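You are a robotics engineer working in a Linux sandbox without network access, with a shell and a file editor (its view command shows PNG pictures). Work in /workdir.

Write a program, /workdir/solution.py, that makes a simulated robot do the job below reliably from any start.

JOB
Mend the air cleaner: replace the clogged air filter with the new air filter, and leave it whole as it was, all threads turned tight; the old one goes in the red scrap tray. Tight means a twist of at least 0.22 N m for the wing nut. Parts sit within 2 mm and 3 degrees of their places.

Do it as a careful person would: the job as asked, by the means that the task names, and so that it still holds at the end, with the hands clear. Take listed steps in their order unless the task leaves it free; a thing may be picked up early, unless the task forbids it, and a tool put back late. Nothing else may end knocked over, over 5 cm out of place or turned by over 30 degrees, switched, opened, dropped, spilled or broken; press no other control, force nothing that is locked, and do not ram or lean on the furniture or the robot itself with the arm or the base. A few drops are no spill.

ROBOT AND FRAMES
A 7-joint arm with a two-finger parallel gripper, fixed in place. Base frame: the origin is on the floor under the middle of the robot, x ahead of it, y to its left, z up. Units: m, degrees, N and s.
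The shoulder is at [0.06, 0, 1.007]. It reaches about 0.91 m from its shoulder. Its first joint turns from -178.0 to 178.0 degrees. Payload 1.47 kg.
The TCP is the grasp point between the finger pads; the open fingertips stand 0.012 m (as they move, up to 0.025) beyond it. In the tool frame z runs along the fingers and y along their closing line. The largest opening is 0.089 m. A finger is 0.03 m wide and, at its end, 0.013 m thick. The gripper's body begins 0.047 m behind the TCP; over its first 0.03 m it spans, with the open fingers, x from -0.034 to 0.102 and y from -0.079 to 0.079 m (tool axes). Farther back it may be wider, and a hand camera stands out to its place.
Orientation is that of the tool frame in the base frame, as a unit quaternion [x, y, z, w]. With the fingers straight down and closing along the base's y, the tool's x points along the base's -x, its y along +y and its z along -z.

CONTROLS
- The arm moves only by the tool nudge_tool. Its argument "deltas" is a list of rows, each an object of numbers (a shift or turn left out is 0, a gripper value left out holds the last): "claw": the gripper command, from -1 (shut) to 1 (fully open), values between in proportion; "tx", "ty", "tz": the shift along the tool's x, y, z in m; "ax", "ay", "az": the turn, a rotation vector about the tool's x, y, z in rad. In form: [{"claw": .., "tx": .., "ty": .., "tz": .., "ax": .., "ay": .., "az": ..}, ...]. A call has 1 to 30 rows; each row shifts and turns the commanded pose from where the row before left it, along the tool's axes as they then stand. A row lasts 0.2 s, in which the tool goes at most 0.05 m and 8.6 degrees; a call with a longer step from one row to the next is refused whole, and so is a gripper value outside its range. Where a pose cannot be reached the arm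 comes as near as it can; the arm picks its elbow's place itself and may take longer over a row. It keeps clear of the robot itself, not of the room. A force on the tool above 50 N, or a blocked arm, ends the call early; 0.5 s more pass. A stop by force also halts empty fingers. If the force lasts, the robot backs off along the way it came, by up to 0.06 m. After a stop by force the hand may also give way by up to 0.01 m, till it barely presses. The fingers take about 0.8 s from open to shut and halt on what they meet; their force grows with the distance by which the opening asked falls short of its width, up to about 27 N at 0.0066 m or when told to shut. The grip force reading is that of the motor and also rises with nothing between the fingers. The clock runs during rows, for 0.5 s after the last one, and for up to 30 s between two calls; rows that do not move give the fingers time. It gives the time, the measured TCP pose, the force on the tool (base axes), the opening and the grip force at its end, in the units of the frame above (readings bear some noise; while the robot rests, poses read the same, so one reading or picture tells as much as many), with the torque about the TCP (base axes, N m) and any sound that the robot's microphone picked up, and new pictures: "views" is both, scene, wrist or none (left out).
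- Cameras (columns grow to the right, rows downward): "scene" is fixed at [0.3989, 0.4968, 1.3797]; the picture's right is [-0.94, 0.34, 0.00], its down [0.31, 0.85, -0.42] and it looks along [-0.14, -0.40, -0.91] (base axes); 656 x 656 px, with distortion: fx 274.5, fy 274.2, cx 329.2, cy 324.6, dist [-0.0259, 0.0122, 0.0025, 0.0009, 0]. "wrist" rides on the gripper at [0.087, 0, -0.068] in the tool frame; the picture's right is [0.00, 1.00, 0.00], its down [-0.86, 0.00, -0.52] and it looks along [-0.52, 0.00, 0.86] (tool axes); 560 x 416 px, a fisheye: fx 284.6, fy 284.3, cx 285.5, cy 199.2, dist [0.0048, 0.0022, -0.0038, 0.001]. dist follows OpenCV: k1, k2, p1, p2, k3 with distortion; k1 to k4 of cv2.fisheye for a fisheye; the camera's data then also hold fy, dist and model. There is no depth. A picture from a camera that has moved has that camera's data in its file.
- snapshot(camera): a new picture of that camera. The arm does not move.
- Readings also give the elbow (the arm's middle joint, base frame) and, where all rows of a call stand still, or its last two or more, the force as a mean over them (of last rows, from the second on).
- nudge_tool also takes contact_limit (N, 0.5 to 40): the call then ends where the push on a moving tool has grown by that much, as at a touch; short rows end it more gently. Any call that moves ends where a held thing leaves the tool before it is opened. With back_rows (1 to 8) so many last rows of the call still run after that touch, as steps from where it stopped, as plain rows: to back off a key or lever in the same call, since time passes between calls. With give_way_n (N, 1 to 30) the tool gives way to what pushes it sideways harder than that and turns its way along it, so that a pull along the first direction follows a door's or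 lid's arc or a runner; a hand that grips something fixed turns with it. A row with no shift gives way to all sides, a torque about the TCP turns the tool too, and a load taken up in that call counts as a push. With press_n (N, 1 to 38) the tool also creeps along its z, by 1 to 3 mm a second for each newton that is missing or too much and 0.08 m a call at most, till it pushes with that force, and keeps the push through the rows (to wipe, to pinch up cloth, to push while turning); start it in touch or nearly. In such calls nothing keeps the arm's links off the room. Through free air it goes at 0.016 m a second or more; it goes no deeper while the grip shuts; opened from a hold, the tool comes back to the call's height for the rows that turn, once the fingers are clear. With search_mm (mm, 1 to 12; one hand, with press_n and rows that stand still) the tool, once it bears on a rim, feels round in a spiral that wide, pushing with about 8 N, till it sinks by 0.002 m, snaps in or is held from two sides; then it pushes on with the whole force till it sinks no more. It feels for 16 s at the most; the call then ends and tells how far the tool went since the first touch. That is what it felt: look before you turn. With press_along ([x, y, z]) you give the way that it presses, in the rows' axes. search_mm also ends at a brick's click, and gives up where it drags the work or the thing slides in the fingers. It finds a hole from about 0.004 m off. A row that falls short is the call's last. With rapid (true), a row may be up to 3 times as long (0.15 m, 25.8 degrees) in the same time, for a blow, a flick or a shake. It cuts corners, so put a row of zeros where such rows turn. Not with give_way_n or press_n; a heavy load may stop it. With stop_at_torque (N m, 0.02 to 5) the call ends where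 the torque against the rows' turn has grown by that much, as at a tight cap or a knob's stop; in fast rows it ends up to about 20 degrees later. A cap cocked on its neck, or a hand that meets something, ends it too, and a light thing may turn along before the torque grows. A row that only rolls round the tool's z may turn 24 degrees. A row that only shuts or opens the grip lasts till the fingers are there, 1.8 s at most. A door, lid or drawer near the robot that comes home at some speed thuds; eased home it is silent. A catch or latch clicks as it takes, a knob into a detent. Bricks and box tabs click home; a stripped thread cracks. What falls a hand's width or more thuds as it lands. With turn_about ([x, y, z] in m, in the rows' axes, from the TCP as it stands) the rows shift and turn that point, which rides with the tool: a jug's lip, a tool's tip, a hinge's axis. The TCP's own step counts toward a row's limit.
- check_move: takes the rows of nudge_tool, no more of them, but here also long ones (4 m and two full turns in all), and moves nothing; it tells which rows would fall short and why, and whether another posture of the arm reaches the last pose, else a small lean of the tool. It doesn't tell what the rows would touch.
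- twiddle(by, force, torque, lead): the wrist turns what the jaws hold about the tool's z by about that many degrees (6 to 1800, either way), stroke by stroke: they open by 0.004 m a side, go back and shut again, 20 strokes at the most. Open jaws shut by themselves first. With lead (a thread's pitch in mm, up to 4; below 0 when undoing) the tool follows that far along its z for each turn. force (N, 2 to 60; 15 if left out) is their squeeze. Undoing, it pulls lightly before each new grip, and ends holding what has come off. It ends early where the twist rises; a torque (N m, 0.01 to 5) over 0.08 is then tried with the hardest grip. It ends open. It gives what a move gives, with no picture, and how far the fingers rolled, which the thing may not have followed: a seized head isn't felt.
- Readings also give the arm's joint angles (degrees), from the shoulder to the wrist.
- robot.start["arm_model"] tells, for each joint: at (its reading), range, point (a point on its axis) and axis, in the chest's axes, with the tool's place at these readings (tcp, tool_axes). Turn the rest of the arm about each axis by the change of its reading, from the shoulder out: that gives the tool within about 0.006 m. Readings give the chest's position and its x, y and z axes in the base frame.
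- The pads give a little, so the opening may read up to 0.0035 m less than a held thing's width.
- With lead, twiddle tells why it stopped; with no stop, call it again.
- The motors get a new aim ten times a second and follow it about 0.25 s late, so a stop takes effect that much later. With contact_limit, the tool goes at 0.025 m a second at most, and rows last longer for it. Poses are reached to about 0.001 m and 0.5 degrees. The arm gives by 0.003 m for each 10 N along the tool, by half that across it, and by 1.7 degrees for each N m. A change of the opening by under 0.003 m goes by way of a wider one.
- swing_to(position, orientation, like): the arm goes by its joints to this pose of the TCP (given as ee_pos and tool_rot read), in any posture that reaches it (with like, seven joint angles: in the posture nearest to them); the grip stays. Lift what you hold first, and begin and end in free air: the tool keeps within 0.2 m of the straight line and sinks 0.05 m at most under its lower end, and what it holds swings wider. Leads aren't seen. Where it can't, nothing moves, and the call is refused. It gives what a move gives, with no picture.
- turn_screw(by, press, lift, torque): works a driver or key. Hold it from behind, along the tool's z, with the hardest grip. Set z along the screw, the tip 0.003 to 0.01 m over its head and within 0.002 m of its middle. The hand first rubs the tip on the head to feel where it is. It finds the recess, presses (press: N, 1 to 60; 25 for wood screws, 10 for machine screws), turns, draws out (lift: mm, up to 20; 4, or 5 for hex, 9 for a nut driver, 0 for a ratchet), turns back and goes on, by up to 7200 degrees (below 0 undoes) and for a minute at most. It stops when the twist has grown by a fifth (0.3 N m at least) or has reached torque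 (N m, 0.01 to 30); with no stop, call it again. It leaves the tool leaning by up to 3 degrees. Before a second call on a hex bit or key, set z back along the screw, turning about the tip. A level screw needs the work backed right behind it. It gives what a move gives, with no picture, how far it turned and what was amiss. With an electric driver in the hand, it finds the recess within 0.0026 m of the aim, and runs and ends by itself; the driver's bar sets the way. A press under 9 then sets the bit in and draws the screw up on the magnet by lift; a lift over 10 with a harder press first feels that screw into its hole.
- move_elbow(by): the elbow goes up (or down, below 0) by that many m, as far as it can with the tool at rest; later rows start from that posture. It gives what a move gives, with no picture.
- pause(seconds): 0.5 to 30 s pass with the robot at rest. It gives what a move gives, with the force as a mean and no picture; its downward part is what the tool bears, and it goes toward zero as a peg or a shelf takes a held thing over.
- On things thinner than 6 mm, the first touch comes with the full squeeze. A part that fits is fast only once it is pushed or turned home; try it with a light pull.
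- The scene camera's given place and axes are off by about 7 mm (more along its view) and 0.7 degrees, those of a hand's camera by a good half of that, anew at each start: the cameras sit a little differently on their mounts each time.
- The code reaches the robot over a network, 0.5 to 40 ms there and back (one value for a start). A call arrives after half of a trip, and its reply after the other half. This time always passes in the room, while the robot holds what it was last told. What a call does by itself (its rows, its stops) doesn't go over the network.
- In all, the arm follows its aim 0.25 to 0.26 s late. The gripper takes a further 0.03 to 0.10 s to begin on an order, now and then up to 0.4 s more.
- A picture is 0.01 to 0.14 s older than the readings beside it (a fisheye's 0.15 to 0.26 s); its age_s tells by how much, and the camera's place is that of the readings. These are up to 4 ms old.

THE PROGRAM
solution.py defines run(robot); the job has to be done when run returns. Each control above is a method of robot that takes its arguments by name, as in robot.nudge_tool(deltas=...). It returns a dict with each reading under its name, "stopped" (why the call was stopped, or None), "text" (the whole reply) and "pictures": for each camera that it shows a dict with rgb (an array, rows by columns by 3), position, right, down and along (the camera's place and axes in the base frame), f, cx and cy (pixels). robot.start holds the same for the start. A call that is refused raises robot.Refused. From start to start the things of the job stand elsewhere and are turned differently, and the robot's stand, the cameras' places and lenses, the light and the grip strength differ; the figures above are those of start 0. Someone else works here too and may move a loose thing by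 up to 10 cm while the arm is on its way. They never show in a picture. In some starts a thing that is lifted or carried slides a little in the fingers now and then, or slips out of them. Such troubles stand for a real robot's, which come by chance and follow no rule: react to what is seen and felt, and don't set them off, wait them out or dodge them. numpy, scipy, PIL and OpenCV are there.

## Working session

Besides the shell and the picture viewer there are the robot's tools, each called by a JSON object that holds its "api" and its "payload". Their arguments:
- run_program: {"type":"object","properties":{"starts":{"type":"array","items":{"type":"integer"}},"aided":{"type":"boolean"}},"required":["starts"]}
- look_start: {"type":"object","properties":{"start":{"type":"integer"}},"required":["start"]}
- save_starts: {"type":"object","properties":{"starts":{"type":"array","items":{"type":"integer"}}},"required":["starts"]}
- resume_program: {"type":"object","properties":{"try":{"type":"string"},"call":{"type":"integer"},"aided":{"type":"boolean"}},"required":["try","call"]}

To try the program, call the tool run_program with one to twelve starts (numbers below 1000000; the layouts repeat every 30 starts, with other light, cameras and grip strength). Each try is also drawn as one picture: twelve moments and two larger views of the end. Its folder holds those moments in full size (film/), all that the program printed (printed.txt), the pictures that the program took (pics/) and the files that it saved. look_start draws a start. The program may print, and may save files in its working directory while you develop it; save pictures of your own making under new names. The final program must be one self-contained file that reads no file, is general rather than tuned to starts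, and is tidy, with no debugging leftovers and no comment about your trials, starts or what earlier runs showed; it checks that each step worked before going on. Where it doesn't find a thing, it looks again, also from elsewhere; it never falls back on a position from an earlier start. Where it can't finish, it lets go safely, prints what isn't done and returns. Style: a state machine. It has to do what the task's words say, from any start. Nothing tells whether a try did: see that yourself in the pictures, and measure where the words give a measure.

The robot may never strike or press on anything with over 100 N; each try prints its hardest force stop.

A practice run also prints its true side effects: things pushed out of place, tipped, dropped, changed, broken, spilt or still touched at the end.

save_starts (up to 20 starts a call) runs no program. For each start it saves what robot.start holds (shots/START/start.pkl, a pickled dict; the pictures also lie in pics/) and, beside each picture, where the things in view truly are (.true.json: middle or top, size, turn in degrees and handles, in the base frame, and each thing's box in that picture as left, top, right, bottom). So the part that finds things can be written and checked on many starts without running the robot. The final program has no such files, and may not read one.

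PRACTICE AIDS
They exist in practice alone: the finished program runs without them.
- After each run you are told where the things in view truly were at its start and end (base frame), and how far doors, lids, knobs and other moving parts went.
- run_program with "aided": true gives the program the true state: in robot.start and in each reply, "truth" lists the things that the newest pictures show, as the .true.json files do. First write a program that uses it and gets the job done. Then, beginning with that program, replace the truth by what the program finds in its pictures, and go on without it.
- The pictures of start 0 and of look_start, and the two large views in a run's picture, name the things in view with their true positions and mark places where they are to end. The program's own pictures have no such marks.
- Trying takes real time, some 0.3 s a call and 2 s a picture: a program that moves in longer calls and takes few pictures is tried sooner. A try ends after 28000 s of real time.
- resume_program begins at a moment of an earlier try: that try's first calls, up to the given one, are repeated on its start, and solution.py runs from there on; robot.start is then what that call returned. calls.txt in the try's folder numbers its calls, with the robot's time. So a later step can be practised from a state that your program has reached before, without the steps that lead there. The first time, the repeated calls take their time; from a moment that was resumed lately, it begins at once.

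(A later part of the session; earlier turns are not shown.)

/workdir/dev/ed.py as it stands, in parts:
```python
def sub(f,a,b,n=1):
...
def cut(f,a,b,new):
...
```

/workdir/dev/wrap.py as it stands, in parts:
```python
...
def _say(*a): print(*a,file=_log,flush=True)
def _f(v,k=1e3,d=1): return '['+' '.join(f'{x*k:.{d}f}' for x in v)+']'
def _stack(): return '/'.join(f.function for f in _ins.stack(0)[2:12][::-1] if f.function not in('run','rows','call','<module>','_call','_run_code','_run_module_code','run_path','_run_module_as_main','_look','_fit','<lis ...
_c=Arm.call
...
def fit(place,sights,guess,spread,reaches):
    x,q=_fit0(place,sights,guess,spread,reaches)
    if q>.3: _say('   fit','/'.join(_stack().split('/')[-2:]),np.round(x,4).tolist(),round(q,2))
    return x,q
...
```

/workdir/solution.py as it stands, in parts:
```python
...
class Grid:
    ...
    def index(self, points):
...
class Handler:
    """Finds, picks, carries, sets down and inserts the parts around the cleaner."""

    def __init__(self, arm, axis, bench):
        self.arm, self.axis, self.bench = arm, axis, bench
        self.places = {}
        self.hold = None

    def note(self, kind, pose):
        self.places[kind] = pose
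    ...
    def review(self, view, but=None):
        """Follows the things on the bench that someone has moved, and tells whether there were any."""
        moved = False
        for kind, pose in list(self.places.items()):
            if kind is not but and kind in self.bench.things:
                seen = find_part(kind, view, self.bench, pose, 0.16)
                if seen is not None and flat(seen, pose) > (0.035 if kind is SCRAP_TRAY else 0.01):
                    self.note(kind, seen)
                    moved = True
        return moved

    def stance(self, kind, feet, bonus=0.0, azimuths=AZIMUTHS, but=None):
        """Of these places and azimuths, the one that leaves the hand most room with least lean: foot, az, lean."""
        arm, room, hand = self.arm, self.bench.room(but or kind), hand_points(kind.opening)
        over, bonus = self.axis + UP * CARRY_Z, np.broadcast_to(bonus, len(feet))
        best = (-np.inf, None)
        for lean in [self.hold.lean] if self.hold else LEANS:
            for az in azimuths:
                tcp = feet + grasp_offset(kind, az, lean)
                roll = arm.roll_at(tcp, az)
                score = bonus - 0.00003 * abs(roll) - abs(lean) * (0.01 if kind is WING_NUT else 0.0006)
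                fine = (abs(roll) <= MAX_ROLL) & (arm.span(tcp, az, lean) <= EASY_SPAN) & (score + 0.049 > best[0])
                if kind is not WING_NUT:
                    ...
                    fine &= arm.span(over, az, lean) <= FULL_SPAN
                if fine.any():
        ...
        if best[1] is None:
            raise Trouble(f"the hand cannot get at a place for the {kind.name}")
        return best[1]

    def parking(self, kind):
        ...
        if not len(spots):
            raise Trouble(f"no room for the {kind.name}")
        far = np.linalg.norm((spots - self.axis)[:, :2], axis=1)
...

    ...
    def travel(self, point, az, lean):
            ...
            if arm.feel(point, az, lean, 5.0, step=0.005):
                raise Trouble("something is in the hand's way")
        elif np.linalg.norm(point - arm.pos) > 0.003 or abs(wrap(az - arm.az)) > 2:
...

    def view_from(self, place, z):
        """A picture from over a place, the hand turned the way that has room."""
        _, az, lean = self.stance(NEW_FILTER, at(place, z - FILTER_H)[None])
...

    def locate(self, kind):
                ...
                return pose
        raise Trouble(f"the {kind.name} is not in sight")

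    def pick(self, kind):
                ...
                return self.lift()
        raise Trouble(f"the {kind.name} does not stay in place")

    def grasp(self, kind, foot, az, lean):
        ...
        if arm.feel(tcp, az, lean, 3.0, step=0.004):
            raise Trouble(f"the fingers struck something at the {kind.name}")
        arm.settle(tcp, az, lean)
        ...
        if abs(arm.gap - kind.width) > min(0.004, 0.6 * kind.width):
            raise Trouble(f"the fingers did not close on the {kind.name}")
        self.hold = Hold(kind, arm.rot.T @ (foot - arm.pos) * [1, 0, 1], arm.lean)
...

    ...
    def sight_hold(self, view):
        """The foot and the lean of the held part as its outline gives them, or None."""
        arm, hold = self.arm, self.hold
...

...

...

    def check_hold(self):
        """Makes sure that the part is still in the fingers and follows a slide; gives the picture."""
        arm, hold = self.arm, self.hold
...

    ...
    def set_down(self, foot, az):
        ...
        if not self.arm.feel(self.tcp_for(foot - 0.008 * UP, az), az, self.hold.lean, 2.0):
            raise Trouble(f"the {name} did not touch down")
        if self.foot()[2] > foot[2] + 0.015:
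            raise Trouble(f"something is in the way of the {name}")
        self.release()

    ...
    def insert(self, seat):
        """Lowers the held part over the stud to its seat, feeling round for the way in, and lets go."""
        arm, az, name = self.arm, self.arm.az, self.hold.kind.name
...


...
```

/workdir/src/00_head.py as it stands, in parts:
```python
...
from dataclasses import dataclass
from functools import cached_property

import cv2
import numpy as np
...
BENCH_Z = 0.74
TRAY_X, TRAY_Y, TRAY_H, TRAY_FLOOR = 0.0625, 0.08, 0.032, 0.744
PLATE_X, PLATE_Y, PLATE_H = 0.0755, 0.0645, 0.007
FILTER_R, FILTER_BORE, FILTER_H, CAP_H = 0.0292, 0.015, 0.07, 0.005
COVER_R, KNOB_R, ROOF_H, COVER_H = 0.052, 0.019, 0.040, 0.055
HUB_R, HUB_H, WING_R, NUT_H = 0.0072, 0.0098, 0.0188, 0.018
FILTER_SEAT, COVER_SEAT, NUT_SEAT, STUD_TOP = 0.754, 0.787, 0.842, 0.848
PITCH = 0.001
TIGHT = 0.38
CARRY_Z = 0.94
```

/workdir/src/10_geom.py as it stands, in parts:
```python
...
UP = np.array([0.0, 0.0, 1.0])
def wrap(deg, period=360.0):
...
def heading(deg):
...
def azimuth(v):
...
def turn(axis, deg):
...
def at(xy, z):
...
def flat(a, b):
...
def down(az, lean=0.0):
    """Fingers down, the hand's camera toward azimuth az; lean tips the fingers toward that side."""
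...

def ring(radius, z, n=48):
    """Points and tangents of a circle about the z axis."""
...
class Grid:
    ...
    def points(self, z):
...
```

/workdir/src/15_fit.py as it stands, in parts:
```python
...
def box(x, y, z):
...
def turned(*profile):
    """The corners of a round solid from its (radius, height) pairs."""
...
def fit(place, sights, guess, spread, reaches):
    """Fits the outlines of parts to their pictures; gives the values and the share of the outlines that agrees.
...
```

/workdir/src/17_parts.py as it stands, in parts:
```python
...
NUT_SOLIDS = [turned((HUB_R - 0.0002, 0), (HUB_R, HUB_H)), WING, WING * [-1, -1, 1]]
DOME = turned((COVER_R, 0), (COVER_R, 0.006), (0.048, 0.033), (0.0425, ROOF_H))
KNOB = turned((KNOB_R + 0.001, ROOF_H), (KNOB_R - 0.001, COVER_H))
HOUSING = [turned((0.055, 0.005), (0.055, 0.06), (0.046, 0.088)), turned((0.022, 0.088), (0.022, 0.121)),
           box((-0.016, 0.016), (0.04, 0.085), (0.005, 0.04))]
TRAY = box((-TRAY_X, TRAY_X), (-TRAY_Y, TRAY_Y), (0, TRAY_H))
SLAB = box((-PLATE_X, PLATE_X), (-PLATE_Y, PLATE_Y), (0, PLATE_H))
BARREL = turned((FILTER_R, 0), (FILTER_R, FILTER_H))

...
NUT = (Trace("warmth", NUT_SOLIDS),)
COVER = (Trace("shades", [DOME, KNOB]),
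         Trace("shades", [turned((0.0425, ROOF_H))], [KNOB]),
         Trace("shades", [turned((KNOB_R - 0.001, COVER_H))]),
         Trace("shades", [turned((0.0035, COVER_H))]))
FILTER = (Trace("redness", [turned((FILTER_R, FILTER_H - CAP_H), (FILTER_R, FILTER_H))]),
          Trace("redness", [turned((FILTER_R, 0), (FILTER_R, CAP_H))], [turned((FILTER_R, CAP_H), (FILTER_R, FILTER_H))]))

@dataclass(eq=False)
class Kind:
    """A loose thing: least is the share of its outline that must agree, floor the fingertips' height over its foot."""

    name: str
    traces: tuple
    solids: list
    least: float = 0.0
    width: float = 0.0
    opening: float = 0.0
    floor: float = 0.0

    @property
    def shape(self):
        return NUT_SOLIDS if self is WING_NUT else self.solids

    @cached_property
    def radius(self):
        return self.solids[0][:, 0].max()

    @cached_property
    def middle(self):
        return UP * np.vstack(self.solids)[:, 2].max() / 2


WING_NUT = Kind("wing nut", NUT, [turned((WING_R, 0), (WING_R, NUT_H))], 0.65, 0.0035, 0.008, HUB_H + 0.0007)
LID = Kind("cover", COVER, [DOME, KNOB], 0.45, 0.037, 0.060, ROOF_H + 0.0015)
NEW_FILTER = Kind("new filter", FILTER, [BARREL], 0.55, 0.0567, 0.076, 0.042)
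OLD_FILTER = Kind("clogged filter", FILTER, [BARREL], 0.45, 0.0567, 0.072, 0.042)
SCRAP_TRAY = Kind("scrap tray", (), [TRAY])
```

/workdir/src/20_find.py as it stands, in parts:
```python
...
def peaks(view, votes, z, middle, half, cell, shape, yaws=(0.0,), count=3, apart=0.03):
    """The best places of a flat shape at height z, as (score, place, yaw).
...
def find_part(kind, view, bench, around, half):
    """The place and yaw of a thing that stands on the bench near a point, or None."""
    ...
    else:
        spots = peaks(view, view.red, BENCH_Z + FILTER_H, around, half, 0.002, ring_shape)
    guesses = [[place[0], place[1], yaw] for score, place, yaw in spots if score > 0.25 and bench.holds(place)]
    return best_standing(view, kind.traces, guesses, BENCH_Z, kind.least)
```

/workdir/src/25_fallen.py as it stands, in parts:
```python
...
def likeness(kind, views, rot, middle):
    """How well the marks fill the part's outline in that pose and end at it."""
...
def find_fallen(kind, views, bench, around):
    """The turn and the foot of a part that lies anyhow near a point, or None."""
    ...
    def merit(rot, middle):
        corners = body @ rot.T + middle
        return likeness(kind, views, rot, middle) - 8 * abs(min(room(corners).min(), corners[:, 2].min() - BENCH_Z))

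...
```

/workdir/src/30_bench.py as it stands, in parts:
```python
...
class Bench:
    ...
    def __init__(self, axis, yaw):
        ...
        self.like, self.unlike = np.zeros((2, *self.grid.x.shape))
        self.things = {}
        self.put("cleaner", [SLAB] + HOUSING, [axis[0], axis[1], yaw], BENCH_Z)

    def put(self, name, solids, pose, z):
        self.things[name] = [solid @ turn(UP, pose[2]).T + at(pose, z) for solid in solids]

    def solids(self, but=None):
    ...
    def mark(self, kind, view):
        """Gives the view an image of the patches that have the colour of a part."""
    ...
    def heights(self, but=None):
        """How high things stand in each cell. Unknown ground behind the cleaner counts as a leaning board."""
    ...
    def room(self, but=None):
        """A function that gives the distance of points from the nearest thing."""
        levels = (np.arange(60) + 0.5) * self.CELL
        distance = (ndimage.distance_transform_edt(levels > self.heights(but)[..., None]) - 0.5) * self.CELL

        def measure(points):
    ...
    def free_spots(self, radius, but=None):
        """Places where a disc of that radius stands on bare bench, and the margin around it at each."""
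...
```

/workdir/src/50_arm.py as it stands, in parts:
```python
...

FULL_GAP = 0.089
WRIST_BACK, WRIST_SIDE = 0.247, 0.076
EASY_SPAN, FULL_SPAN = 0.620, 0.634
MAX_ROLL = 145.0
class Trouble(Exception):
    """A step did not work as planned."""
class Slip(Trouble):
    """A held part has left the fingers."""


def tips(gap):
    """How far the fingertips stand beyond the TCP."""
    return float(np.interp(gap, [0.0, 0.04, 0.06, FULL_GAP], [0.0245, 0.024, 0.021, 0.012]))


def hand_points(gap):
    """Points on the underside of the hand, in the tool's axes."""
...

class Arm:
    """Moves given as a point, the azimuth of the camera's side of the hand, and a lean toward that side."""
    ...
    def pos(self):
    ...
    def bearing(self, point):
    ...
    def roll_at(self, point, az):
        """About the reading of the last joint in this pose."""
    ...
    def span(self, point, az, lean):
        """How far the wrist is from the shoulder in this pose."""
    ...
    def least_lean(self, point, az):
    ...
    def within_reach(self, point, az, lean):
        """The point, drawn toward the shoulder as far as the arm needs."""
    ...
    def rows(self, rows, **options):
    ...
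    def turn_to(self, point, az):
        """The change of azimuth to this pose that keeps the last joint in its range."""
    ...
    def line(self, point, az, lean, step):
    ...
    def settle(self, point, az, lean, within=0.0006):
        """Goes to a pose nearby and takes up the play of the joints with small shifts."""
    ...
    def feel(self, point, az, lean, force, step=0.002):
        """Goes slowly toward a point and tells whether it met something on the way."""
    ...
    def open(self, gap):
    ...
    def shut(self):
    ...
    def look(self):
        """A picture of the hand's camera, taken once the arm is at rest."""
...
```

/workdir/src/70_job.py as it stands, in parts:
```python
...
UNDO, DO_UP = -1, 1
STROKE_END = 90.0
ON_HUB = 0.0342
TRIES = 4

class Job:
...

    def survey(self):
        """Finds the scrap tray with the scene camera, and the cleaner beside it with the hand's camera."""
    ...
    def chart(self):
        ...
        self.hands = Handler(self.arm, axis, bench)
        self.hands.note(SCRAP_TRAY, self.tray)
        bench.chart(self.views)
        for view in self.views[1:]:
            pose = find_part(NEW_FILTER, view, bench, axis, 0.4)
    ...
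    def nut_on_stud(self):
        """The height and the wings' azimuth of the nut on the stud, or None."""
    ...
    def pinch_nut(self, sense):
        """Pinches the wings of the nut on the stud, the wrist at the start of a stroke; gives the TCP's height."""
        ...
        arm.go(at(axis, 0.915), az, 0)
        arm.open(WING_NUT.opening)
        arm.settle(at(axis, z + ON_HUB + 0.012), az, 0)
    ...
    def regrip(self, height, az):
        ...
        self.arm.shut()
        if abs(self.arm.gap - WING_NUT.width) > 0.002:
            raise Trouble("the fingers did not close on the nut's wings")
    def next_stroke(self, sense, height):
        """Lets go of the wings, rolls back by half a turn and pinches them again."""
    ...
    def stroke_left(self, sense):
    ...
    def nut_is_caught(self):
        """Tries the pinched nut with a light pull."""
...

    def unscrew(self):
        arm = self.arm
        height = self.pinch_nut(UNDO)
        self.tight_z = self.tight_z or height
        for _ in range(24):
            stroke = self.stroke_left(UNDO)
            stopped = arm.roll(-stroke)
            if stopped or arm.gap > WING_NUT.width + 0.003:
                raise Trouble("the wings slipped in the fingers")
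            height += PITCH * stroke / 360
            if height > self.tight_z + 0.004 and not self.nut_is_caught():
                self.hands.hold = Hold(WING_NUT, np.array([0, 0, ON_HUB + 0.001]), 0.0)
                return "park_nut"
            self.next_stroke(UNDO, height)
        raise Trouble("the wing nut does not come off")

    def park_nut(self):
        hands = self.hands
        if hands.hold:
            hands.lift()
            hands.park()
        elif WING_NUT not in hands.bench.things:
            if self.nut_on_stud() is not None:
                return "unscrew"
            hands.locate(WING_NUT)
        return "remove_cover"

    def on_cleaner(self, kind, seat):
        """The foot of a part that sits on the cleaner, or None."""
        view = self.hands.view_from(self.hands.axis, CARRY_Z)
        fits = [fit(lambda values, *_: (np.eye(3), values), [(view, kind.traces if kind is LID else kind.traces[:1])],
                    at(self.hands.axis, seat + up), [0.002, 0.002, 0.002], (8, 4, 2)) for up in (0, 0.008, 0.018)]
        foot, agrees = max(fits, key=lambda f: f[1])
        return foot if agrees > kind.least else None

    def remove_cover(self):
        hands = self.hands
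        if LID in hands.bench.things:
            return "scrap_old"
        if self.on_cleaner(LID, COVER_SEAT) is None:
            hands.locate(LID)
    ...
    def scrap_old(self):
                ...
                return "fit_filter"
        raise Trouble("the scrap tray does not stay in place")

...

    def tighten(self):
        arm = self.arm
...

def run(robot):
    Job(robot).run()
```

```bash
cd /workdir && cat > /tmp/e.py <<'E'
exec(open('/workdir/dev/ed.py').read())
# ---------------- parts
cut('17_parts.py','@dataclass(eq=False)\nclass Kind',None,'''@dataclass(eq=False)
class Grip:
    """A way to hold a part. Leans are those of the hand against the part's axis."""

    width: float
    opening: float
    floor: float                # from the part's foot up to the fingertips
    leans: tuple = (0, 90)
    across: int = None          # the part's axis that the fingers close along, where it is not round
    misfit: float = 8.0         # how far the closing line may be off
    beside: float = 0.0         # from the fingers' middle to the part's axis
    corner: float = 0.009       # from the pad's middle to where a leaning pad takes the part

    def meeting(self, lean):
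        """The height on the part's axis, and the point in the tool's axes, that come together."""
        sine, cosine = np.sin(np.radians(lean)), np.cos(np.radians(lean))
        aside, deeper = self.corner * np.clip(3.3 * sine, -1, 1), 0.006 * sine ** 2
        return (self.floor + (0.015 - abs(aside)) * abs(sine) + deeper * cosine,
                np.array([-aside, self.beside, tips(self.width) - deeper]))

    def offset(self, az, lean):
        """From the foot of a standing part to the TCP."""
        height, pad = self.meeting(lean)
        return height * UP - down(az, lean) @ pad


@dataclass(eq=False)
class Kind:
    """A loose thing."""

    name: str
    solids: list
    traces: tuple = ()
    least: float = 0.0          # the share of its outline that must agree with a picture
    seat: float = 0.0           # the height of its foot on the cleaner
    rocks: float = 0.0          # the tilt from which it may be let go
    grips: tuple = ()           # the first is the usual one

    @property
    def grip(self):
        return self.grips[0]

    @property
    def shape(self):
        return NUT_SOLIDS if self is WING_NUT else self.solids

    @cached_property
    def radius(self):
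        return self.solids[0][:, 0].max()

    @cached_property
    def middle(self):
        return UP * np.vstack(self.solids)[:, 2].max() / 2


BY_WINGS = Grip(0.0035, 0.016, HUB_H + 0.0007, (0, 50), across=1, misfit=20)
BY_WING_TIPS = Grip(0.025, 0.052, 0.007, (0, 180), across=0, misfit=90)
BY_KNOB = Grip(0.037, 0.060, ROOF_H + 0.0015)
BY_RIM = tuple(Grip(0.003, 0.022, 0.005, (120, 180), beside=side * 0.0505, corner=-0.009) for side in (-1, 1))
BY_BARREL = Grip(0.0567, 0.074, 0.042, (0, 120))

WING_NUT = Kind("wing nut", [turned((WING_R, 0), (WING_R, NUT_H))], NUT, 0.65, 0.842, 25, (BY_WINGS, BY_WING_TIPS))
LID = Kind("cover", [DOME, KNOB], COVER, 0.45, 0.787, 35, (BY_KNOB, *BY_RIM))
NEW_FILTER = Kind("new filter", [BARREL], FILTER, 0.55, 0.754, 15, (BY_BARREL,))
OLD_FILTER = Kind("clogged filter", [BARREL], FILTER, 0.45, 0.754, 180, (BY_BARREL,))
SCRAP_TRAY = Kind("scrap tray", TRAY)
''')
sub('17_parts.py','''TRAY = box((-TRAY_X, TRAY_X), (-TRAY_Y, TRAY_Y), (0, TRAY_H))
SLAB = box((-PLATE_X, PLATE_X), (-PLATE_Y, PLATE_Y), (0, PLATE_H))
''','''TRAY = ([box((-TRAY_X, TRAY_X), (-TRAY_Y, TRAY_Y), (0, TRAY_FLOOR - BENCH_Z))]
        + [box((x, 0.98 * x), (-TRAY_Y, TRAY_Y), (0, TRAY_H)) for x in (-TRAY_X, TRAY_X)]
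        + [box((-TRAY_X, TRAY_X), (y, 0.98 * y), (0, TRAY_H)) for y in (-TRAY_Y, TRAY_Y)])
SLAB = box((-PLATE_X, PLATE_X), (-PLATE_Y, PLATE_Y), (0, PLATE_H))
BASE = [SLAB, turned((0.054, 0), (0.054, 0.047)), PIPE, turned((0.003, 0), (0.003, STUD_TOP - BENCH_Z))]
''')
sub('17_parts.py','''HOUSING = [turned((0.055, 0.005), (0.055, 0.06), (0.046, 0.088)), turned((0.022, 0.088), (0.022, 0.121)),
           box((-0.016, 0.016), (0.04, 0.085), (0.005, 0.04))]''','''PIPE = box((-0.016, 0.016), (0.04, 0.085), (0.005, 0.04))
HOUSING = [turned((0.055, 0.005), (0.055, 0.06), (0.046, 0.088)), turned((0.022, 0.088), (0.022, 0.121)), PIPE]''')
sub('00_head.py','FILTER_SEAT, COVER_SEAT, NUT_SEAT, STUD_TOP = 0.754, 0.787, 0.842, 0.848\nPITCH = 0.001','STUD_TOP, PITCH = 0.848, 0.001')
# ---------------- finding
sub('20_find.py','''    else:
        spots = peaks(view, view.red, BENCH_Z + FILTER_H''','''    else:
        spots = peaks(view, view.red, BENCH_Z + FILTER_H''')
sub('30_bench.py','''        self.things = {}
        self.put("cleaner", [SLAB] + HOUSING, [axis[0], axis[1], yaw], BENCH_Z)

    def put(self, name, solids, pose, z):
        self.things[name] = [solid @ turn(UP, pose[2]).T + at(pose, z) for solid in solids]
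''','''        self.things = {}

    def put(self, name, solids, pose):
        self.things[name] = [solid @ turn(UP, pose[2]).T + at(pose, BENCH_Z) for solid in solids]
''')
sub('30_bench.py','''        """A function that gives the distance of points from the nearest thing."""
        levels = (np.arange(60) + 0.5) * self.CELL
        distance = (ndimage.distance_transform_edt(levels > self.heights(but)[..., None]) - 0.5) * self.CELL
''','''        """A function that gives the distance of points from the nearest thing; inside of one it is below zero."""
        free = (np.arange(60) + 0.5) * self.CELL > self.heights(but)[..., None]
        distance = np.where(free, ndimage.distance_transform_edt(free) - 0.5, 0.5 - ndimage.distance_transform_cdt(~free)) * self.CELL
''')
sub('25_fallen.py','abs(min(room(corners).min(), corners[:, 2].min() - BENCH_Z))','abs(min(max(room(corners).min(), 0), corners[:, 2].min() - BENCH_Z))')
# ---------------- arm
cut('50_arm.py','def tips(gap):','class Arm:','''PALM = np.vstack([box(np.linspace(-0.034, 0.102, 7), np.linspace(-0.079, 0.079, 7), [-0.047]), box([0.12], (-0.03, 0.03), [-0.06]),
                  *(ring(0.06, z, 8)[0] for z in (-0.13, -0.2, -0.26))])


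def finger_points(gap):
    """Points on the open fingers, in the tool's axes."""
    return np.vstack([box((-0.015, 0.0, 0.015), (-gap / 2 - out, gap / 2 + out), [z])
                      for out, z in ((0.0, tips(gap)), (0.013, tips(gap)), (0.018, 0.0), (0.04, -0.025))])


''')
sub('50_arm.py','''FULL_GAP = 0.089
''','')
sub('50_arm.py','''    """A held part has left the fingers."""


''','''    """A held part has left the fingers."""


''')
sub('00_head.py','TIGHT = 0.38\n','TIGHT = 0.38\nFULL_GAP = 0.089\n')
sub('10_geom.py','def ring(radius','''def tips(gap):
    """How far the fingertips stand beyond the TCP."""
    return float(np.interp(gap, [0.0, 0.04, 0.06, FULL_GAP], [0.0245, 0.024, 0.021, 0.012]))


def ring(radius''')
E
python3 /tmp/e.py
cat > src/60_hands.py <<'E'


# ---------------------------------------------------------------- handling the parts

AZIMUTHS = np.arange(0.0, 360.0, 15.0)
LEANS = (0, 5, -5, 10, -10, 15, 20, 25, 30, 35, 40, 45, 50)
WIDE_LEANS = np.arange(-55.0, 81.0, 5.0)
SEARCH = [np.zeros(3)] + [radius * heading(deg) for radius, gap in ((0.0015, 60), (0.003, 45)) for deg in range(0, 360, gap)]


@dataclass
class Hold:
    """A part in the fingers."""

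    kind: Kind
    grip: Grip
    foot: np.ndarray            # in the tool's axes
    lean: float                 # that of the hand when the part is upright
    fallen: bool = False        # taken up as it lay
    bias: np.ndarray = 0.0      # the camera's error in foot and lean

    def base(self, lean):
        """The point under the part's middle and level with its lowest point, in the tool's axes, at a lean of the hand."""
        upright, up = down(0, self.lean), down(0, lean)[2]
        corners = (np.vstack(self.kind.solids) - self.kind.middle) @ upright
        return self.foot + self.kind.middle @ upright + up * (corners @ up).min()


def comfort(clear):
    """What the room around the hand is worth."""
    return np.minimum(clear, 0.025) + 3 * np.minimum(clear, 0.008)


class Handler:
    """Finds, picks, carries, sets down and inserts the parts around the cleaner."""

    def __init__(self, arm, axis, bench):
        self.arm, self.axis, self.bench = arm, axis, bench
        self.places = {}
        self.hold = None
        self.missed = []

    def note(self, kind, pose):
        self.places[kind] = pose
        self.bench.put(kind, kind.solids, pose)

    def review(self, view, but=None):
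        """Follows the things on the bench that someone has moved, and tells whether there were any."""
        moved = False
        for kind, pose in list(self.places.items()):
            if kind is not but and kind in self.bench.things:
                seen = find_part(kind, view, self.bench, pose, 0.16)
                if seen is not None and flat(seen, pose) > (0.035 if kind is SCRAP_TRAY else 0.01):
                    self.note(kind, seen)
                    moved = True
        return moved

    def stance(self, kind, feet, bonus=0.0, azimuths=AZIMUTHS):
        """Of these places and azimuths, the one that leaves the hand most room with least lean: foot, az, lean."""
        arm, hold, room = self.arm, self.hold, self.bench.room(kind)
        hand = np.vstack([PALM, finger_points((hold.grip if hold else kind.grip).opening)])
        over, bonus = at(self.axis, CARRY_Z), np.broadcast_to(bonus, len(feet))
        fallen = hold is not None and hold.fallen
        best = (-np.inf, None)
        for lean in sorted(WIDE_LEANS, key=lambda lean: abs(lean - hold.lean)) if fallen else [hold.lean] if hold else LEANS:
            cost = abs(lean) * (0.01 if kind is WING_NUT and not hold else 0.0006)
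            cost += 0.004 * max(abs(lean - hold.lean) - kind.rocks, 0) if fallen else 0
            for az in azimuths:
                tcp = self.tcp_for(feet, az, lean) if hold else feet + kind.grip.offset(az, lean)
                roll = arm.roll_at(tcp, az)
                score = bonus - 0.00003 * abs(roll) - cost
                fine = (abs(roll) <= MAX_ROLL) & (arm.span(tcp, az, lean) <= EASY_SPAN) & (score + comfort(1.0) > best[0])
                fine &= tcp[:, 2] + (PALM @ down(az, lean)[2]).min() > BENCH_Z + 0.006
                if kind is not WING_NUT and not fallen:
                    fine &= (abs(arm.roll_at(over, az)) <= MAX_ROLL) & (abs(arm.roll_at(over, az) - roll) < 90)
                    fine &= arm.span(over, az, lean) <= FULL_SPAN
                if fine.any():
                    score = score[fine] + comfort(room(tcp[fine][:, None] + hand @ down(az, lean).T).min(1))
                    if score.max() > best[0]:
                        best = (score.max(), (feet[fine][np.argmax(score)], az, lean))
        if best[1] is None:
            raise Trouble(f"the hand cannot get at a place for the {kind.name}")
        return best[1]

    def parking(self, kind):
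        """A free place that is near the cleaner and in easy reach."""
        spots, margins = self.bench.free_spots(kind.radius, kind)
        if not len(spots):
            raise Trouble(f"no room for the {kind.name}")
        far = np.linalg.norm((spots - self.axis)[:, :2], axis=1)
        strain = np.maximum(self.arm.span(spots + kind.grip.offset(0, 0), 0, 0) - EASY_SPAN + 0.015, 0)
        margins = np.minimum(margins, 0.045 if self.hold and self.hold.fallen else 0.02)
        return self.stance(kind, spots, margins - 0.04 * far - (3.0 if kind is WING_NUT else 0.2) * strain)

    def cruise(self):
        """The height at which the hand crosses the bench."""
        return CARRY_Z + (0.025 if self.hold and self.hold.fallen else 0.0)

    def in_front(self, point, z):
        """A point at that height, brought forward from the board to the cleaner's line."""
        back = self.bench.grid.rot[:, 1]
        return at(point - back * max((at(point, 0) - self.axis) @ back, 0.0), z)

    def go(self, point, az, lean):
        self.keep()
        self.arm.go(self.arm.within_reach(point, az, lean), az, lean)

    def rise(self):
        """Goes up, warily until the fingers are clear of what is around them."""
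        arm = self.arm
        clear = max(arm.pos[2] + 0.025, STUD_TOP + 0.03 if flat(arm.pos, self.axis) < 0.04 else 0.0)
        if clear < self.cruise() - 0.015 and arm.feel(at(arm.pos, clear), arm.az, arm.lean, 12.0, step=0.005):
            raise Trouble("the hand is held back")
        if arm.pos[2] < self.cruise() - 0.005:
            self.go(at(arm.pos, self.cruise()), arm.az, arm.lean)

    def travel(self, point, az, lean):
        """Goes up, across with little lean and warily down to a point. Wide turns are made away from the board."""
        arm, z = self.arm, self.cruise()
        if flat(point, arm.pos) > 0.015 or abs(arm.turn_to(point, az)) > 25 or abs(lean - arm.lean) > 3:
            self.rise()
            slight = np.clip(lean, -30, 35)
            if abs(arm.lean) > 37:
                self.go(arm.pos, arm.az, np.clip(arm.lean, -30, 35))
            if abs(arm.turn_to(point, az)) > 25:
                place = self.in_front(max(arm.pos, point, key=lambda end: flat(end, self.axis)) if self.hold else self.axis, z)
                if flat(arm.pos, place) > 0.03:
                    self.go(place, arm.az, arm.lean)
                self.go(place, az, slight)
            for leg in sorted({slight, lean}, key=abs):
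                self.go(at(point, max(z, point[2])), az, leg)
        self.keep()
        if point[2] < min(arm.pos[2], z) - 0.01:
            if arm.feel(point, az, lean, 5.0, step=0.005):
                raise Trouble("something is in the hand's way")
        elif np.linalg.norm(point - arm.pos) > 0.003 or abs(wrap(az - arm.az)) > 2:
            arm.go(point, az, lean)

    def view_from(self, place):
        """A picture from over a place, the hand turned the way that has room."""
        point = self.in_front(at(place, 0), self.cruise())
        az = self.arm.az if abs(self.arm.roll_at(point, self.arm.az)) < 100 else self.arm.bearing(point)
        lean = self.arm.least_lean(point, az)
        self.travel(self.arm.within_reach(point, az, lean), az, lean)
        return self.arm.look()

    def lookouts(self, kind):
        """The place where a thing last was, then places along the bench."""
        along = self.bench.grid.rot[:, 0]
        last = [at(self.places[kind], 0)] if kind in self.places else []
        return last + [self.axis + shift * along for shift in (-0.12, 0.12, 0.0, -0.26, 0.3)]

    def locate(self, kind):
        """Looks for a thing that stands on the bench."""
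        for place in self.lookouts(kind):
            pose = find_part(kind, self.view_from(place), self.bench, place, 0.25)
            if pose is not None:
                self.note(kind, pose)
                return pose
        raise Trouble(f"the {kind.name} does not stand in sight")

    def look_round(self, place):
        """Pictures of a place from three sides."""
        arm, views = self.arm, []
        point = self.in_front(place, CARRY_Z + 0.025)
        for roll in sorted((-75, 0, 75), reverse=bool(arm.roll_at(arm.pos, arm.az) > 0)):
            az = arm.bearing(point) - roll
            lean = arm.least_lean(point, az)
            (self.go if views else self.travel)(arm.within_reach(point, az, lean), az, lean)
            views.append(arm.look())
        return views

    def search(self, kind):
        """Looks for a lost part, however it lies; gives its turn, its foot and the pictures."""
        for place in self.lookouts(kind):
            for second_look in (False, True):
                views = self.look_round(place)
                self.review(views[1], kind)
                rot, foot, merit = find_fallen(kind, views, self.bench, place)
                if merit > (0.3 if second_look else 0.45) and flat(foot, place) < 0.06:
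                    self.places[kind] = foot
                    return rot, foot, views
                if merit < 0.2:
                    break
                place = foot
        raise Trouble(f"the {kind.name} is not in sight")

    def pick(self, kind):
        """Picks a standing part off the bench, looking again on the way down."""
        arm, pose = self.arm, self.places[kind]
        for _ in range(6):
            azimuths = pose[2] + np.array([0.0, 180.0]) if kind is WING_NUT else AZIMUTHS
            foot, az, lean = self.stance(kind, at(pose, BENCH_Z)[None], azimuths=azimuths)
            for height in (0.11, 0.045):
                self.travel(arm.within_reach(foot + kind.grip.offset(az, lean) + height * UP, az, lean), az, lean)
                view = arm.look()
                seen = find_part(kind, view, self.bench, pose, 0.15)
                if seen is None:
                    pose = self.locate(kind)
                    break
                turned_by = wrap(seen[2] - az, 180) if kind is WING_NUT else 0
                moved, pose, foot = flat(seen, pose), seen, at(seen, BENCH_Z)
                self.note(kind, pose)
                if moved > 0.012 or abs(turned_by) > 12 or (height > 0.1 and self.review(view, kind)):
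                    break
                az += turned_by
            else:
                return self.grasp(kind, foot, az, lean)
        raise Trouble(f"the {kind.name} does not stay in place")

    def grasp(self, kind, foot, az, lean):
        """Takes a standing part by its usual grip and lifts it."""
        arm, grip = self.arm, kind.grip
        tcp = foot + grip.offset(az, lean)
        self.missed.append((tcp, down(az, lean)))
        self.travel(tcp + 0.04 * UP, az, lean)
        arm.open(grip.opening)
        arm.settle(tcp + 0.028 * UP, az, lean, 0.001)
        if arm.feel(tcp, az, lean, 3.0, step=0.004):
            raise Trouble(f"the fingers struck something at the {kind.name}")
        arm.settle(tcp, az, lean)
        arm.shut()
        if abs(arm.gap - grip.width) > min(0.004, 0.6 * grip.width):
            raise Trouble(f"the fingers did not close on the {kind.name}")
        self.hold = Hold(kind, grip, arm.rot.T @ (foot - arm.pos) * [1, 0, 1], arm.lean)
        self.missed.clear()
        self.bench.things.pop(kind, None)
        seen = self.sight_hold(arm.look())
        if seen is not None:
            self.hold.bias = seen - [*self.hold.foot, self.hold.lean]
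        self.lift()

    def ways_to_hold(self, kind, rot, foot):
        """The grasps of a fallen part, each as its cost, its hold and the hand's point, azimuth and lean."""
        axis = rot[:, 2]
        first = azimuth(axis if abs(axis[2]) < 0.9 or kind is not WING_NUT else rot[:, 0])
        ends = [(axis, foot)] + [(-axis, foot + FILTER_H * axis)] * (kind.traces is FILTER)
        for (axis, foot), grip, az in product(ends, kind.grips, first + AZIMUTHS):
            closing = down(az)[:, 1]
            misfit = np.degrees(np.arcsin(abs(axis @ closing)) if grip.across is None else np.arccos(abs(rot[:, grip.across] @ closing)))
            tilt = np.degrees(np.arctan2(axis @ heading(az), axis[2]))
            for lean in WIDE_LEANS[WIDE_LEANS <= 55] if misfit <= grip.misfit else ():
                against = wrap(lean + tilt)
                if grip.leans[0] <= abs(against) <= grip.leans[1]:
                    height, pad = grip.meeting(against)
                    left = max(abs(against - np.clip(against, -30, 70)) - kind.rocks, 0)
                    cost = 0.0005 * (abs(lean) + misfit) + 0.0001 * abs(against) + 0.0015 * left
                    hold = Hold(kind, grip, pad - height * down(0, against)[2], against, fallen=True)
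                    yield cost, hold, foot + height * axis - down(az, lean) @ pad, az, lean

    def rescue(self, kind, rot, foot):
        """Takes up a fallen part by the grasp that has most room and lets it be stood up best."""
        arm, room = self.arm, self.bench.room(kind)

        def clear(points):
            return min(room(points).min(), points[..., 2].min() - BENCH_Z)

        def worth(cost, hold, tcp, az, lean):
            hand = down(az, lean)
            path = tcp - np.array([0.0, 0.03, 0.065])[:, None, None] * hand[:, 2]
            if abs(arm.roll_at(tcp, az)) > MAX_ROLL or arm.span(tcp, az, lean) > FULL_SPAN:
                return -np.inf
            palm, fingers = clear(path + PALM @ hand.T), clear(path + finger_points(hold.grip.opening) @ hand.T)
            tried = sum(np.linalg.norm(tcp - point) < 0.015 and np.trace(hand.T @ turned_to) > 2.85 for point, turned_to in self.missed)
            return comfort(palm) + 10 * min(fingers, 0.003) - cost - 0.05 * tried if palm > 0.003 and fingers > -0.006 else -np.inf

        score, hold, tcp, az, lean = max(((worth(*way), *way[1:]) for way in self.ways_to_hold(kind, rot, foot)), key=lambda way: way[0])
        if score == -np.inf:
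            raise Trouble(f"the hand cannot get at the {kind.name}")
        self.missed.append((tcp, down(az, lean)))
        ready = tcp - 0.065 * down(az, lean)[:, 2]
        arm.open(hold.grip.opening)
        self.travel(ready, az, lean)
        arm.settle(ready, az, lean, 0.001)
        if arm.feel(tcp, az, lean, 2.0, step=0.003) and np.linalg.norm(arm.pos - tcp) > 0.006:
            arm.feel(ready, az, lean, 10.0, step=0.005)
            raise Trouble(f"the fingers struck something at the {kind.name}")
        arm.shut()
        self.hold = hold
        self.lift()

    def holding(self):
        return self.hold is not None and self.arm.gap > 0.4 * self.hold.grip.width

    def keep(self):
        if self.hold and not self.holding():
            raise Slip(f"the {self.hold.kind.name} is not in the fingers")

    def sight_hold(self, view):
        """The foot and the lean of the held part as its outline gives them, or None."""
        arm, hold = self.arm, self.hold
        if hold.kind is WING_NUT or hold.fallen:
            return None

        def place(values, *_):
            return arm.rot @ down(0, values[3]).T, arm.pos + arm.rot @ values[:3]

        values, agrees = fit(place, [(view, hold.kind.traces)], np.r_[hold.foot, hold.lean] + hold.bias,
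                             [0.004, 0.001, 0.004, 4], (10, 6, 3, 2))
        return values if agrees > hold.kind.least else None

    def check_hold(self):
        """Makes sure that the part is still in the fingers and follows a slide; gives the picture."""
        arm, hold = self.arm, self.hold
        view = arm.look()
        self.keep()
        seen = self.sight_hold(view)
        if seen is not None:
            seen -= hold.bias
            if np.linalg.norm(seen[:3] - hold.foot) > 0.0012 or abs(seen[3] - hold.lean) > 1.5:
                hold.foot, hold.lean = seen[:3] * [1, 0, 1], seen[3]
        view.fingers += [solid @ (arm.rot @ down(0, hold.lean).T).T + self.foot() for solid in hold.kind.solids]
        return view

    def lift(self):
        self.rise()
        self.check_hold()

    def tcp_for(self, foot, az, lean=None):
        lean = self.hold.lean if lean is None else lean
        return foot - down(az, lean) @ self.hold.base(lean)

    def foot(self):
        return self.arm.pos + self.arm.rot @ self.hold.foot

    def carry(self, foot, az, lean):
        """Brings the held part over a point; gives a picture."""
        tcp = self.tcp_for(foot, az, lean)
        self.travel(self.arm.within_reach(at(tcp, max(tcp[2], self.cruise())), az, lean), az, lean)
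        return self.check_hold()

    def release(self):
        arm, hold = self.arm, self.hold
        self.places[hold.kind], self.hold = self.foot(), None
        arm.open(max(hold.grip.opening, 0.02))
        if hold.grip.beside:
            arm.feel(arm.pos - 0.07 * arm.rot[:, 2], arm.az, arm.lean, 10.0, step=0.005)
        self.rise()

    def set_down(self, foot, az, lean):
        """Lowers the held part until it bears, and lets go."""
        arm, name = self.arm, self.hold.kind.name
        self.travel(self.tcp_for(foot + 0.025 * UP, az, lean), az, lean)
        self.check_hold()
        lean = lean if self.hold.fallen else self.hold.lean
        tcp = self.tcp_for(foot, az, lean)
        if not arm.feel(tcp - 0.02 * UP, az, lean, 2.0):
            raise Trouble(f"the {name} did not touch down")
        if arm.pos[2] > tcp[2] + 0.015:
            raise Trouble(f"something is in the way of the {name}")
        self.release()

    def park(self):
        """Sets the held part down on a free place of the bench; gives that place."""
        for _ in range(4):
            foot, az, lean = self.parking(self.hold.kind)
            if not self.review(self.carry(foot, az, lean)):
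                break
        self.set_down(foot, az, lean)
        return np.array([foot[0], foot[1], az])

    def scrap(self):
        """Sets the held part down in the middle of the tray."""
        for _ in range(4):
            foot, az, lean = self.stance(self.hold.kind, at(self.places[SCRAP_TRAY], TRAY_FLOOR)[None])
            seen = find_part(SCRAP_TRAY, self.carry(foot, az, lean), self.bench, foot, 0.2)
            self.note(SCRAP_TRAY, self.locate(SCRAP_TRAY) if seen is None else seen)
            if flat(self.places[SCRAP_TRAY], foot) < 0.012:
                return self.set_down(foot, az, lean)
        raise Trouble("the scrap tray does not stay in place")

    def insert(self):
        """Lowers the held part over the stud to its seat, feeling round for the way in, and lets go."""
        arm, az, kind = self.arm, self.arm.az, self.hold.kind
        self.carry(at(self.axis, STUD_TOP + 0.02), az, self.hold.lean)
        arm.settle(self.tcp_for(at(self.axis, STUD_TOP + 0.02), az), az, self.hold.lean, 0.002)
        if arm.feel(self.tcp_for(at(self.axis, kind.seat + 0.028), az), az, self.hold.lean, 4.0, step=0.005):
            raise Trouble(f"the {kind.name} caught on the stud")
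        for offset in SEARCH:
            self.check_hold()
            arm.settle(self.tcp_for(at(self.axis + offset, kind.seat + 0.024), az), az, self.hold.lean)
            arm.feel(self.tcp_for(at(self.axis + offset, kind.seat - 0.004), az), az, self.hold.lean, 4.0)
            self.check_hold()
            if self.foot()[2] < kind.seat + 0.003:
                return self.release()
            arm.go(arm.pos + 0.012 * UP)
        raise Trouble(f"the {kind.name} does not go down on its seat")
E
cat > /tmp/e.py <<'E'
exec(open('/workdir/dev/ed.py').read())
sub('00_head.py','from functools import cached_property\n','from functools import cached_property\nfrom itertools import product\n')
cut('70_job.py','TRIES = 4','    def survey(self):','''NEXT_STEP = {
    (OLD_FILTER, LID, WING_NUT): "unscrew",
    (OLD_FILTER, LID): "remove_cover",
    (OLD_FILTER,): "scrap_old",
    (): "fit_filter",
    (NEW_FILTER,): "fit_cover",
    (NEW_FILTER, LID): "start_nut",
    (NEW_FILTER, LID, WING_NUT): "tighten",
}


class Job:
    """The state machine: each state is a method that does one step, checks it and names the next."""

    def __init__(self, robot):
        self.robot, self.arm = robot, Arm(robot)
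        self.cleaner = self.tray = self.hands = None
        self.views = []
        self.stack = (OLD_FILTER, LID, WING_NUT)
        self.part = None
        self.tight_z = None

    def run(self):
        state, visits = "survey", Counter()
        while state != "done":
            visits[state] += 1
            if visits[state] > (16 if state == "recover" else 6):
                names = ", ".join(kind.name for kind in self.stack) or "nothing"
                print(f"Not done: stopped at the step '{state}'. On the cleaner: {names}.")
                return
            try:
                state = getattr(self, state)()
            except (Trouble, self.robot.Refused) as trouble:
                print(f"{state}: {trouble}")
                if self.hands:
                    self.let_go(isinstance(trouble, Slip))
                state = "recover" if self.part else state
        print("The air cleaner is mended.")

    def let_go(self, slipped):
        """Puts down what the fingers hold, or opens them, and takes the hand up."""
        arm, hands = self.arm, self.hands
        try:
            if hands.holding() and not slipped:
                hands.lift()
                hands.park()
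        except (Trouble, self.robot.Refused) as trouble:
            print(f"putting down: {trouble}")
        if hands.hold:
            hands.places[hands.hold.kind], hands.hold = hands.foot(), None
        try:
            arm.open(min(arm.gap + 0.015, FULL_GAP))
            hands.rise()
        except (Trouble, self.robot.Refused) as trouble:
            print(f"withdrawing: {trouble}")

    def restack(self, stack):
        """Records what is on the cleaner and gives the step that follows from it."""
        self.stack = stack
        parts = [solid + (kind.seat - BENCH_Z) * UP for kind in stack for solid in kind.solids]
        self.hands.bench.put("cleaner", BASE + parts, self.cleaner)
        return NEXT_STEP[stack]

    def take_on(self, kind):
        """Makes a part the one in work; it no longer counts as being on the cleaner."""
        self.part = kind
        self.hands.places.setdefault(kind, self.hands.axis)
        self.restack(tuple(other for other in self.stack if other is not kind))

''')
sub('70_job.py','''        self.hands.note(SCRAP_TRAY, self.tray)
''','''        self.hands.note(SCRAP_TRAY, self.tray)
        self.restack(self.stack)
''')
cut('70_job.py','    def unscrew(self):','    def tighten(self):','''    def unscrew(self):
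        arm, hands = self.arm, self.hands
        self.take_on(WING_NUT)
        height = self.pinch_nut(UNDO)
        self.tight_z = self.tight_z or height
        for _ in range(24):
            stroke = self.stroke_left(UNDO)
            stopped = arm.roll(-stroke)
            if stopped or arm.gap > BY_WINGS.width + 0.003:
                raise Trouble("the wings slipped in the fingers")
            height += PITCH * stroke / 360
            if height > self.tight_z + 0.004 and not self.nut_is_caught():
                hands.hold = Hold(WING_NUT, BY_WINGS, np.array([0, 0, ON_HUB + 0.001]), 0.0)
                hands.lift()
                hands.note(WING_NUT, hands.park())
                return "remove_cover"
            self.next_stroke(UNDO, height)
        raise Trouble("the wing nut does not come off")

    def is_seated(self, kind):
        """Whether a picture shows the part in its place on the cleaner."""
        if kind is WING_NUT:
            return self.nut_on_stud() is not None
        seat, view = at(self.hands.axis, kind.seat), self.hands.view_from(self.hands.axis)
        fits = [fit(lambda values, *_: (np.eye(3), values), [(view, kind.traces if kind is LID else kind.traces[:1])],
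                    seat + up * UP, [0.002, 0.002, 0.002], (8, 4, 2)) for up in (0, 0.008, 0.018)]
        foot, agrees = max(fits, key=lambda f: f[1])
        return agrees > kind.least and flat(foot, seat) < 0.003 and abs(foot[2] - seat[2]) < 0.0035

    def is_scrapped(self, rot, foot):
        """Whether the clogged filter, lying so, is wholly in the tray."""
        tray = self.hands.places[SCRAP_TRAY]
        corners = (BARREL @ rot.T + foot - at(tray, TRAY_FLOOR)) @ turn(UP, tray[2])
        return corners[:, 2].min() < 0.007 and (abs(corners[:, :2]) < [TRAY_X + 0.003, TRAY_Y + 0.003]).all()

    def remove_cover(self):
        hands = self.hands
        self.take_on(LID)
        if not self.is_seated(LID):
            raise Trouble("the cover is not on its seat")
        _, az, lean = hands.parking(LID)
        hands.grasp(LID, at(hands.axis, LID.seat), az, lean)
        hands.note(LID, hands.park())
        return "scrap_old"

    def scrap_old(self):
        hands = self.hands
        self.take_on(OLD_FILTER)
        if not self.is_seated(OLD_FILTER):
            raise Trouble("the clogged filter is not on its seat")
        _, az, lean = hands.stance(OLD_FILTER, at(hands.places[SCRAP_TRAY], TRAY_FLOOR)[None])
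        hands.grasp(OLD_FILTER, at(hands.axis, OLD_FILTER.seat), az, lean)
        hands.scrap()
        view = self.arm.look()
        hands.bench.mark(OLD_FILTER, view)
        if likeness(OLD_FILTER, [view], np.eye(3), hands.places[OLD_FILTER] + OLD_FILTER.middle) < 0.3:
            raise Trouble("the clogged filter does not stand where it was set down")
        return "fit_filter"

    def fit_part(self, kind):
        self.take_on(kind)
        self.hands.pick(kind)
        self.hands.insert()
        return self.restack(self.stack + (kind,))

    def fit_filter(self):
        return self.fit_part(NEW_FILTER)

    def fit_cover(self):
        return self.fit_part(LID)

    def start_nut(self):
        arm, hands = self.arm, self.hands
        self.take_on(WING_NUT)
        hands.pick(WING_NUT)
        if abs(hands.hold.lean) > 2:
            raise Trouble("the wing nut must be taken anew with the hand upright")
        az = arm.bearing(hands.axis) + 140
        hands.carry(at(hands.axis, STUD_TOP), az, 0)
        hands.travel(hands.tcp_for(at(hands.axis, STUD_TOP + 0.015), az), az, 0)
        for offset in SEARCH[:7]:
            hands.check_hold()
            arm.settle(hands.tcp_for(at(hands.axis + offset, STUD_TOP + 0.009), az), az, 0)
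            if not arm.feel(hands.tcp_for(at(hands.axis + offset, STUD_TOP - 0.004), az), az, 0, 2.0, step=0.001):
                raise Trouble("the wing nut did not meet the stud")
            arm.rows([{"tz": 0.001}])
            arm.roll(280, step=12, stop_at_torque=0.2)
            if self.nut_is_caught():
                hands.release()
                return self.restack(self.stack + (WING_NUT,))
            arm.go(arm.pos + 0.008 * UP)
        raise Trouble("the wing nut does not take the thread")

''')
sub('70_job.py','''

def run(robot):''','''
    def recover(self):
        """Finds out where the part in work is, and takes it up and sets it right if it has fallen."""
        hands, kind = self.hands, self.part
        self.take_on(kind)
        hands.bench.things.pop(kind, None)
        if flat(hands.places[kind], hands.axis) < 0.04 and self.is_seated(kind):
            return self.restack(self.stack + (kind,))
        rot, foot, views = hands.search(kind)
        if kind is OLD_FILTER:
            if self.is_scrapped(rot, foot):
                return "fit_filter"
            hands.rescue(kind, rot, foot)
            hands.scrap()
            return "recover"
        upright = abs(rot[2, 2]) > 0.9 if kind is NEW_FILTER else rot[2, 2] > 0.9
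        pose = find_part(kind, views[1], hands.bench, foot, 0.03) if upright else None
        if pose is not None and not any(flat(point, pose) < 0.03 for point, _ in hands.missed):
            hands.note(kind, pose)
            return NEXT_STEP[self.stack]
        hands.rescue(kind, rot, foot)
        hands.park()
        hands.missed.clear()
        return "recover"


def run(robot):''')
s=open('/workdir/src/70_job.py').read()
s=s.replace('NUT_SEAT','WING_NUT.seat').replace('WING_NUT.opening','PINCH_GAP').replace('WING_NUT.width','BY_WINGS.width').replace('ON_HUB = 0.0342\n','ON_HUB, PINCH_GAP = 0.0342, 0.008\n')
open('/workdir/src/70_job.py','w').write(s)
E
python3 /tmp/e.py; dev/mk.sh; cat src/*.py > /tmp/all.py; python3 -m pyflakes /tmp/all.py; wc -l /tmp/all.py
```

```text
1607 /tmp/all.py
python3.13: No module named pyflakes
```

```bash
cd /workdir && cat > dev/inject.py <<'E'

# ---- practice: let go of parts on purpose at awkward spots
_rng=[None]; _done=set()
_carry=Handler.carry
def _carry2(self,foot,az,lean):
    arm,hold=self.arm,self.hold
    if _rng[0] is None: _rng[0]=np.random.default_rng(int(abs(self.axis[0])*1e8)%100000+SEED)
    rng=_rng[0]; back=flat(foot,self.axis)<0.01; key=(hold.kind.name,back)
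    if not hold.fallen and key not in _done and key in DROPS:
        _done.add(key); lo,hi=DROPS[key]; d=rng.uniform(lo,hi)
        other=arm.pos if back else foot; way=heading(azimuth(at(other,0)-self.axis)); v=-way if back else way
        p=at(self.tcp_for(self.axis+way*d,arm.az),CARRY_Z)
        if d<0.006:
            p=self.tcp_for(at(self.axis+way*d,STUD_TOP+rng.uniform(.005,.04)),arm.az); self.travel(arm.within_reach(p,arm.az,lean),arm.az,lean)
            arm.robot.nudge_tool(deltas=[{'claw':2*(arm.gap+0.009)/FULL_GAP-1},{},{}])
        else:
            self.travel(arm.within_reach(p-v*min(0.04,0.04 if back else d),arm.az,lean),arm.az,lean)
            rows=arm.line(arm.within_reach(p+v*0.02,arm.az,lean),arm.az,lean,0.021); rows[min(1,len(rows)-1) if back or d>.03 else 0]['claw']=2*(arm.gap+0.009)/FULL_GAP-1
            arm.robot.nudge_tool(deltas=rows+[{}]*3)
        _n[0]+=1; arm.rows([{}]); _say('DROP',key,round(d*1e3)); raise Slip('test drop')
    return _carry(self,foot,az,lean)
Handler.carry=_carry2
E
python3 - <<'E'
s=open('/workdir/dev/wrap.py').read()
s=s.replace("    if q>.3: _say(","    if q>.3 and 'find_fallen' not in _stack(): _say(")
s=s.replace("def run(robot):","""_ff=find_fallen
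def find_fallen(kind,views,bench,around):
    r=_ff(kind,views,bench,around); c=r[1]+r[0]@kind.middle
    for d in _views[-3:]: d['drop']=(kind.name,around,{getattr(k,'name',k):s for k,s in bench.things.items()})
    _say('   FOUND',kind.name,_f(c,d=0),'tilt',round(np.degrees(np.arccos(r[0][2,2]))),'toward',round(azimuth(r[0][:,2])),'merit',round(r[2],2),'from axis',round(flat(c,bench.grid.middle)*1e3)); return r
_lift=Handler.lift
def _lift2(self):
    h=self.hold
    if h.fallen: _say('   RESCUE',h.kind.name,'grip',h.kind.grips.index(h.grip),'against',round(h.lean),'lean',round(self.arm.lean),'gap',round(self.arm.gap*1e3,1))
    return _lift(self)
Handler.lift=_lift2
_rel=Handler.release
def _rel2(self):
    if self.hold.fallen: _say('   LETGO lean',round(self.arm.lean),'of',round(self.hold.lean))
    return _rel(self)
Handler.release=_rel2
_print=print
def print(*a,**k):
    if 'file' not in k: _say('   PRINT',*a)
    _print(*a,**k)
def run(robot):""")
s=s.replace("'_look','_fit','<listcomp>'","'_look','_fit','<listcomp>','_lift2','_rel2','_carry2'")
open('/workdir/dev/wrap.py','w').write(s)
E
cat > dev/mki.sh <<'E'
#!/bin/bash
# mki.sh SEED 'DROPS dict'
cd /workdir; (cat src/*.py dev/wrap.py; echo "SEED=$1"; echo "DROPS=$2"; cat dev/inject.py) > solution.py; python3 -c "import ast;ast.parse(open('solution.py').read())"
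E
cat > dev/ev.sh <<'E'
#!/bin/bash
# ev.sh run : events
awk '/^[0-9]+ t=/{n=$1} /^DROP|FOUND|RESCUE|LETGO|PRINT|Error|Traceback/{print n, $0} /TRUE/{if($NF>8)print n,$0}' runs/$1/log.txt | sed -E 's/ +/ /g; s/; the commanded pose.*//' | cut -c1-${2:-130}
E
chmod +x dev/*.sh
dev/mki.sh 0 "{('wing nut',False):(0,.05),('cover',False):(.02,.1),('clogged filter',False):(.04,.15),('new filter',True):(.02,.09),('cover',True):(.02,.1),('wing nut',True):(0,.012)}"
```

```text
(no output)
```

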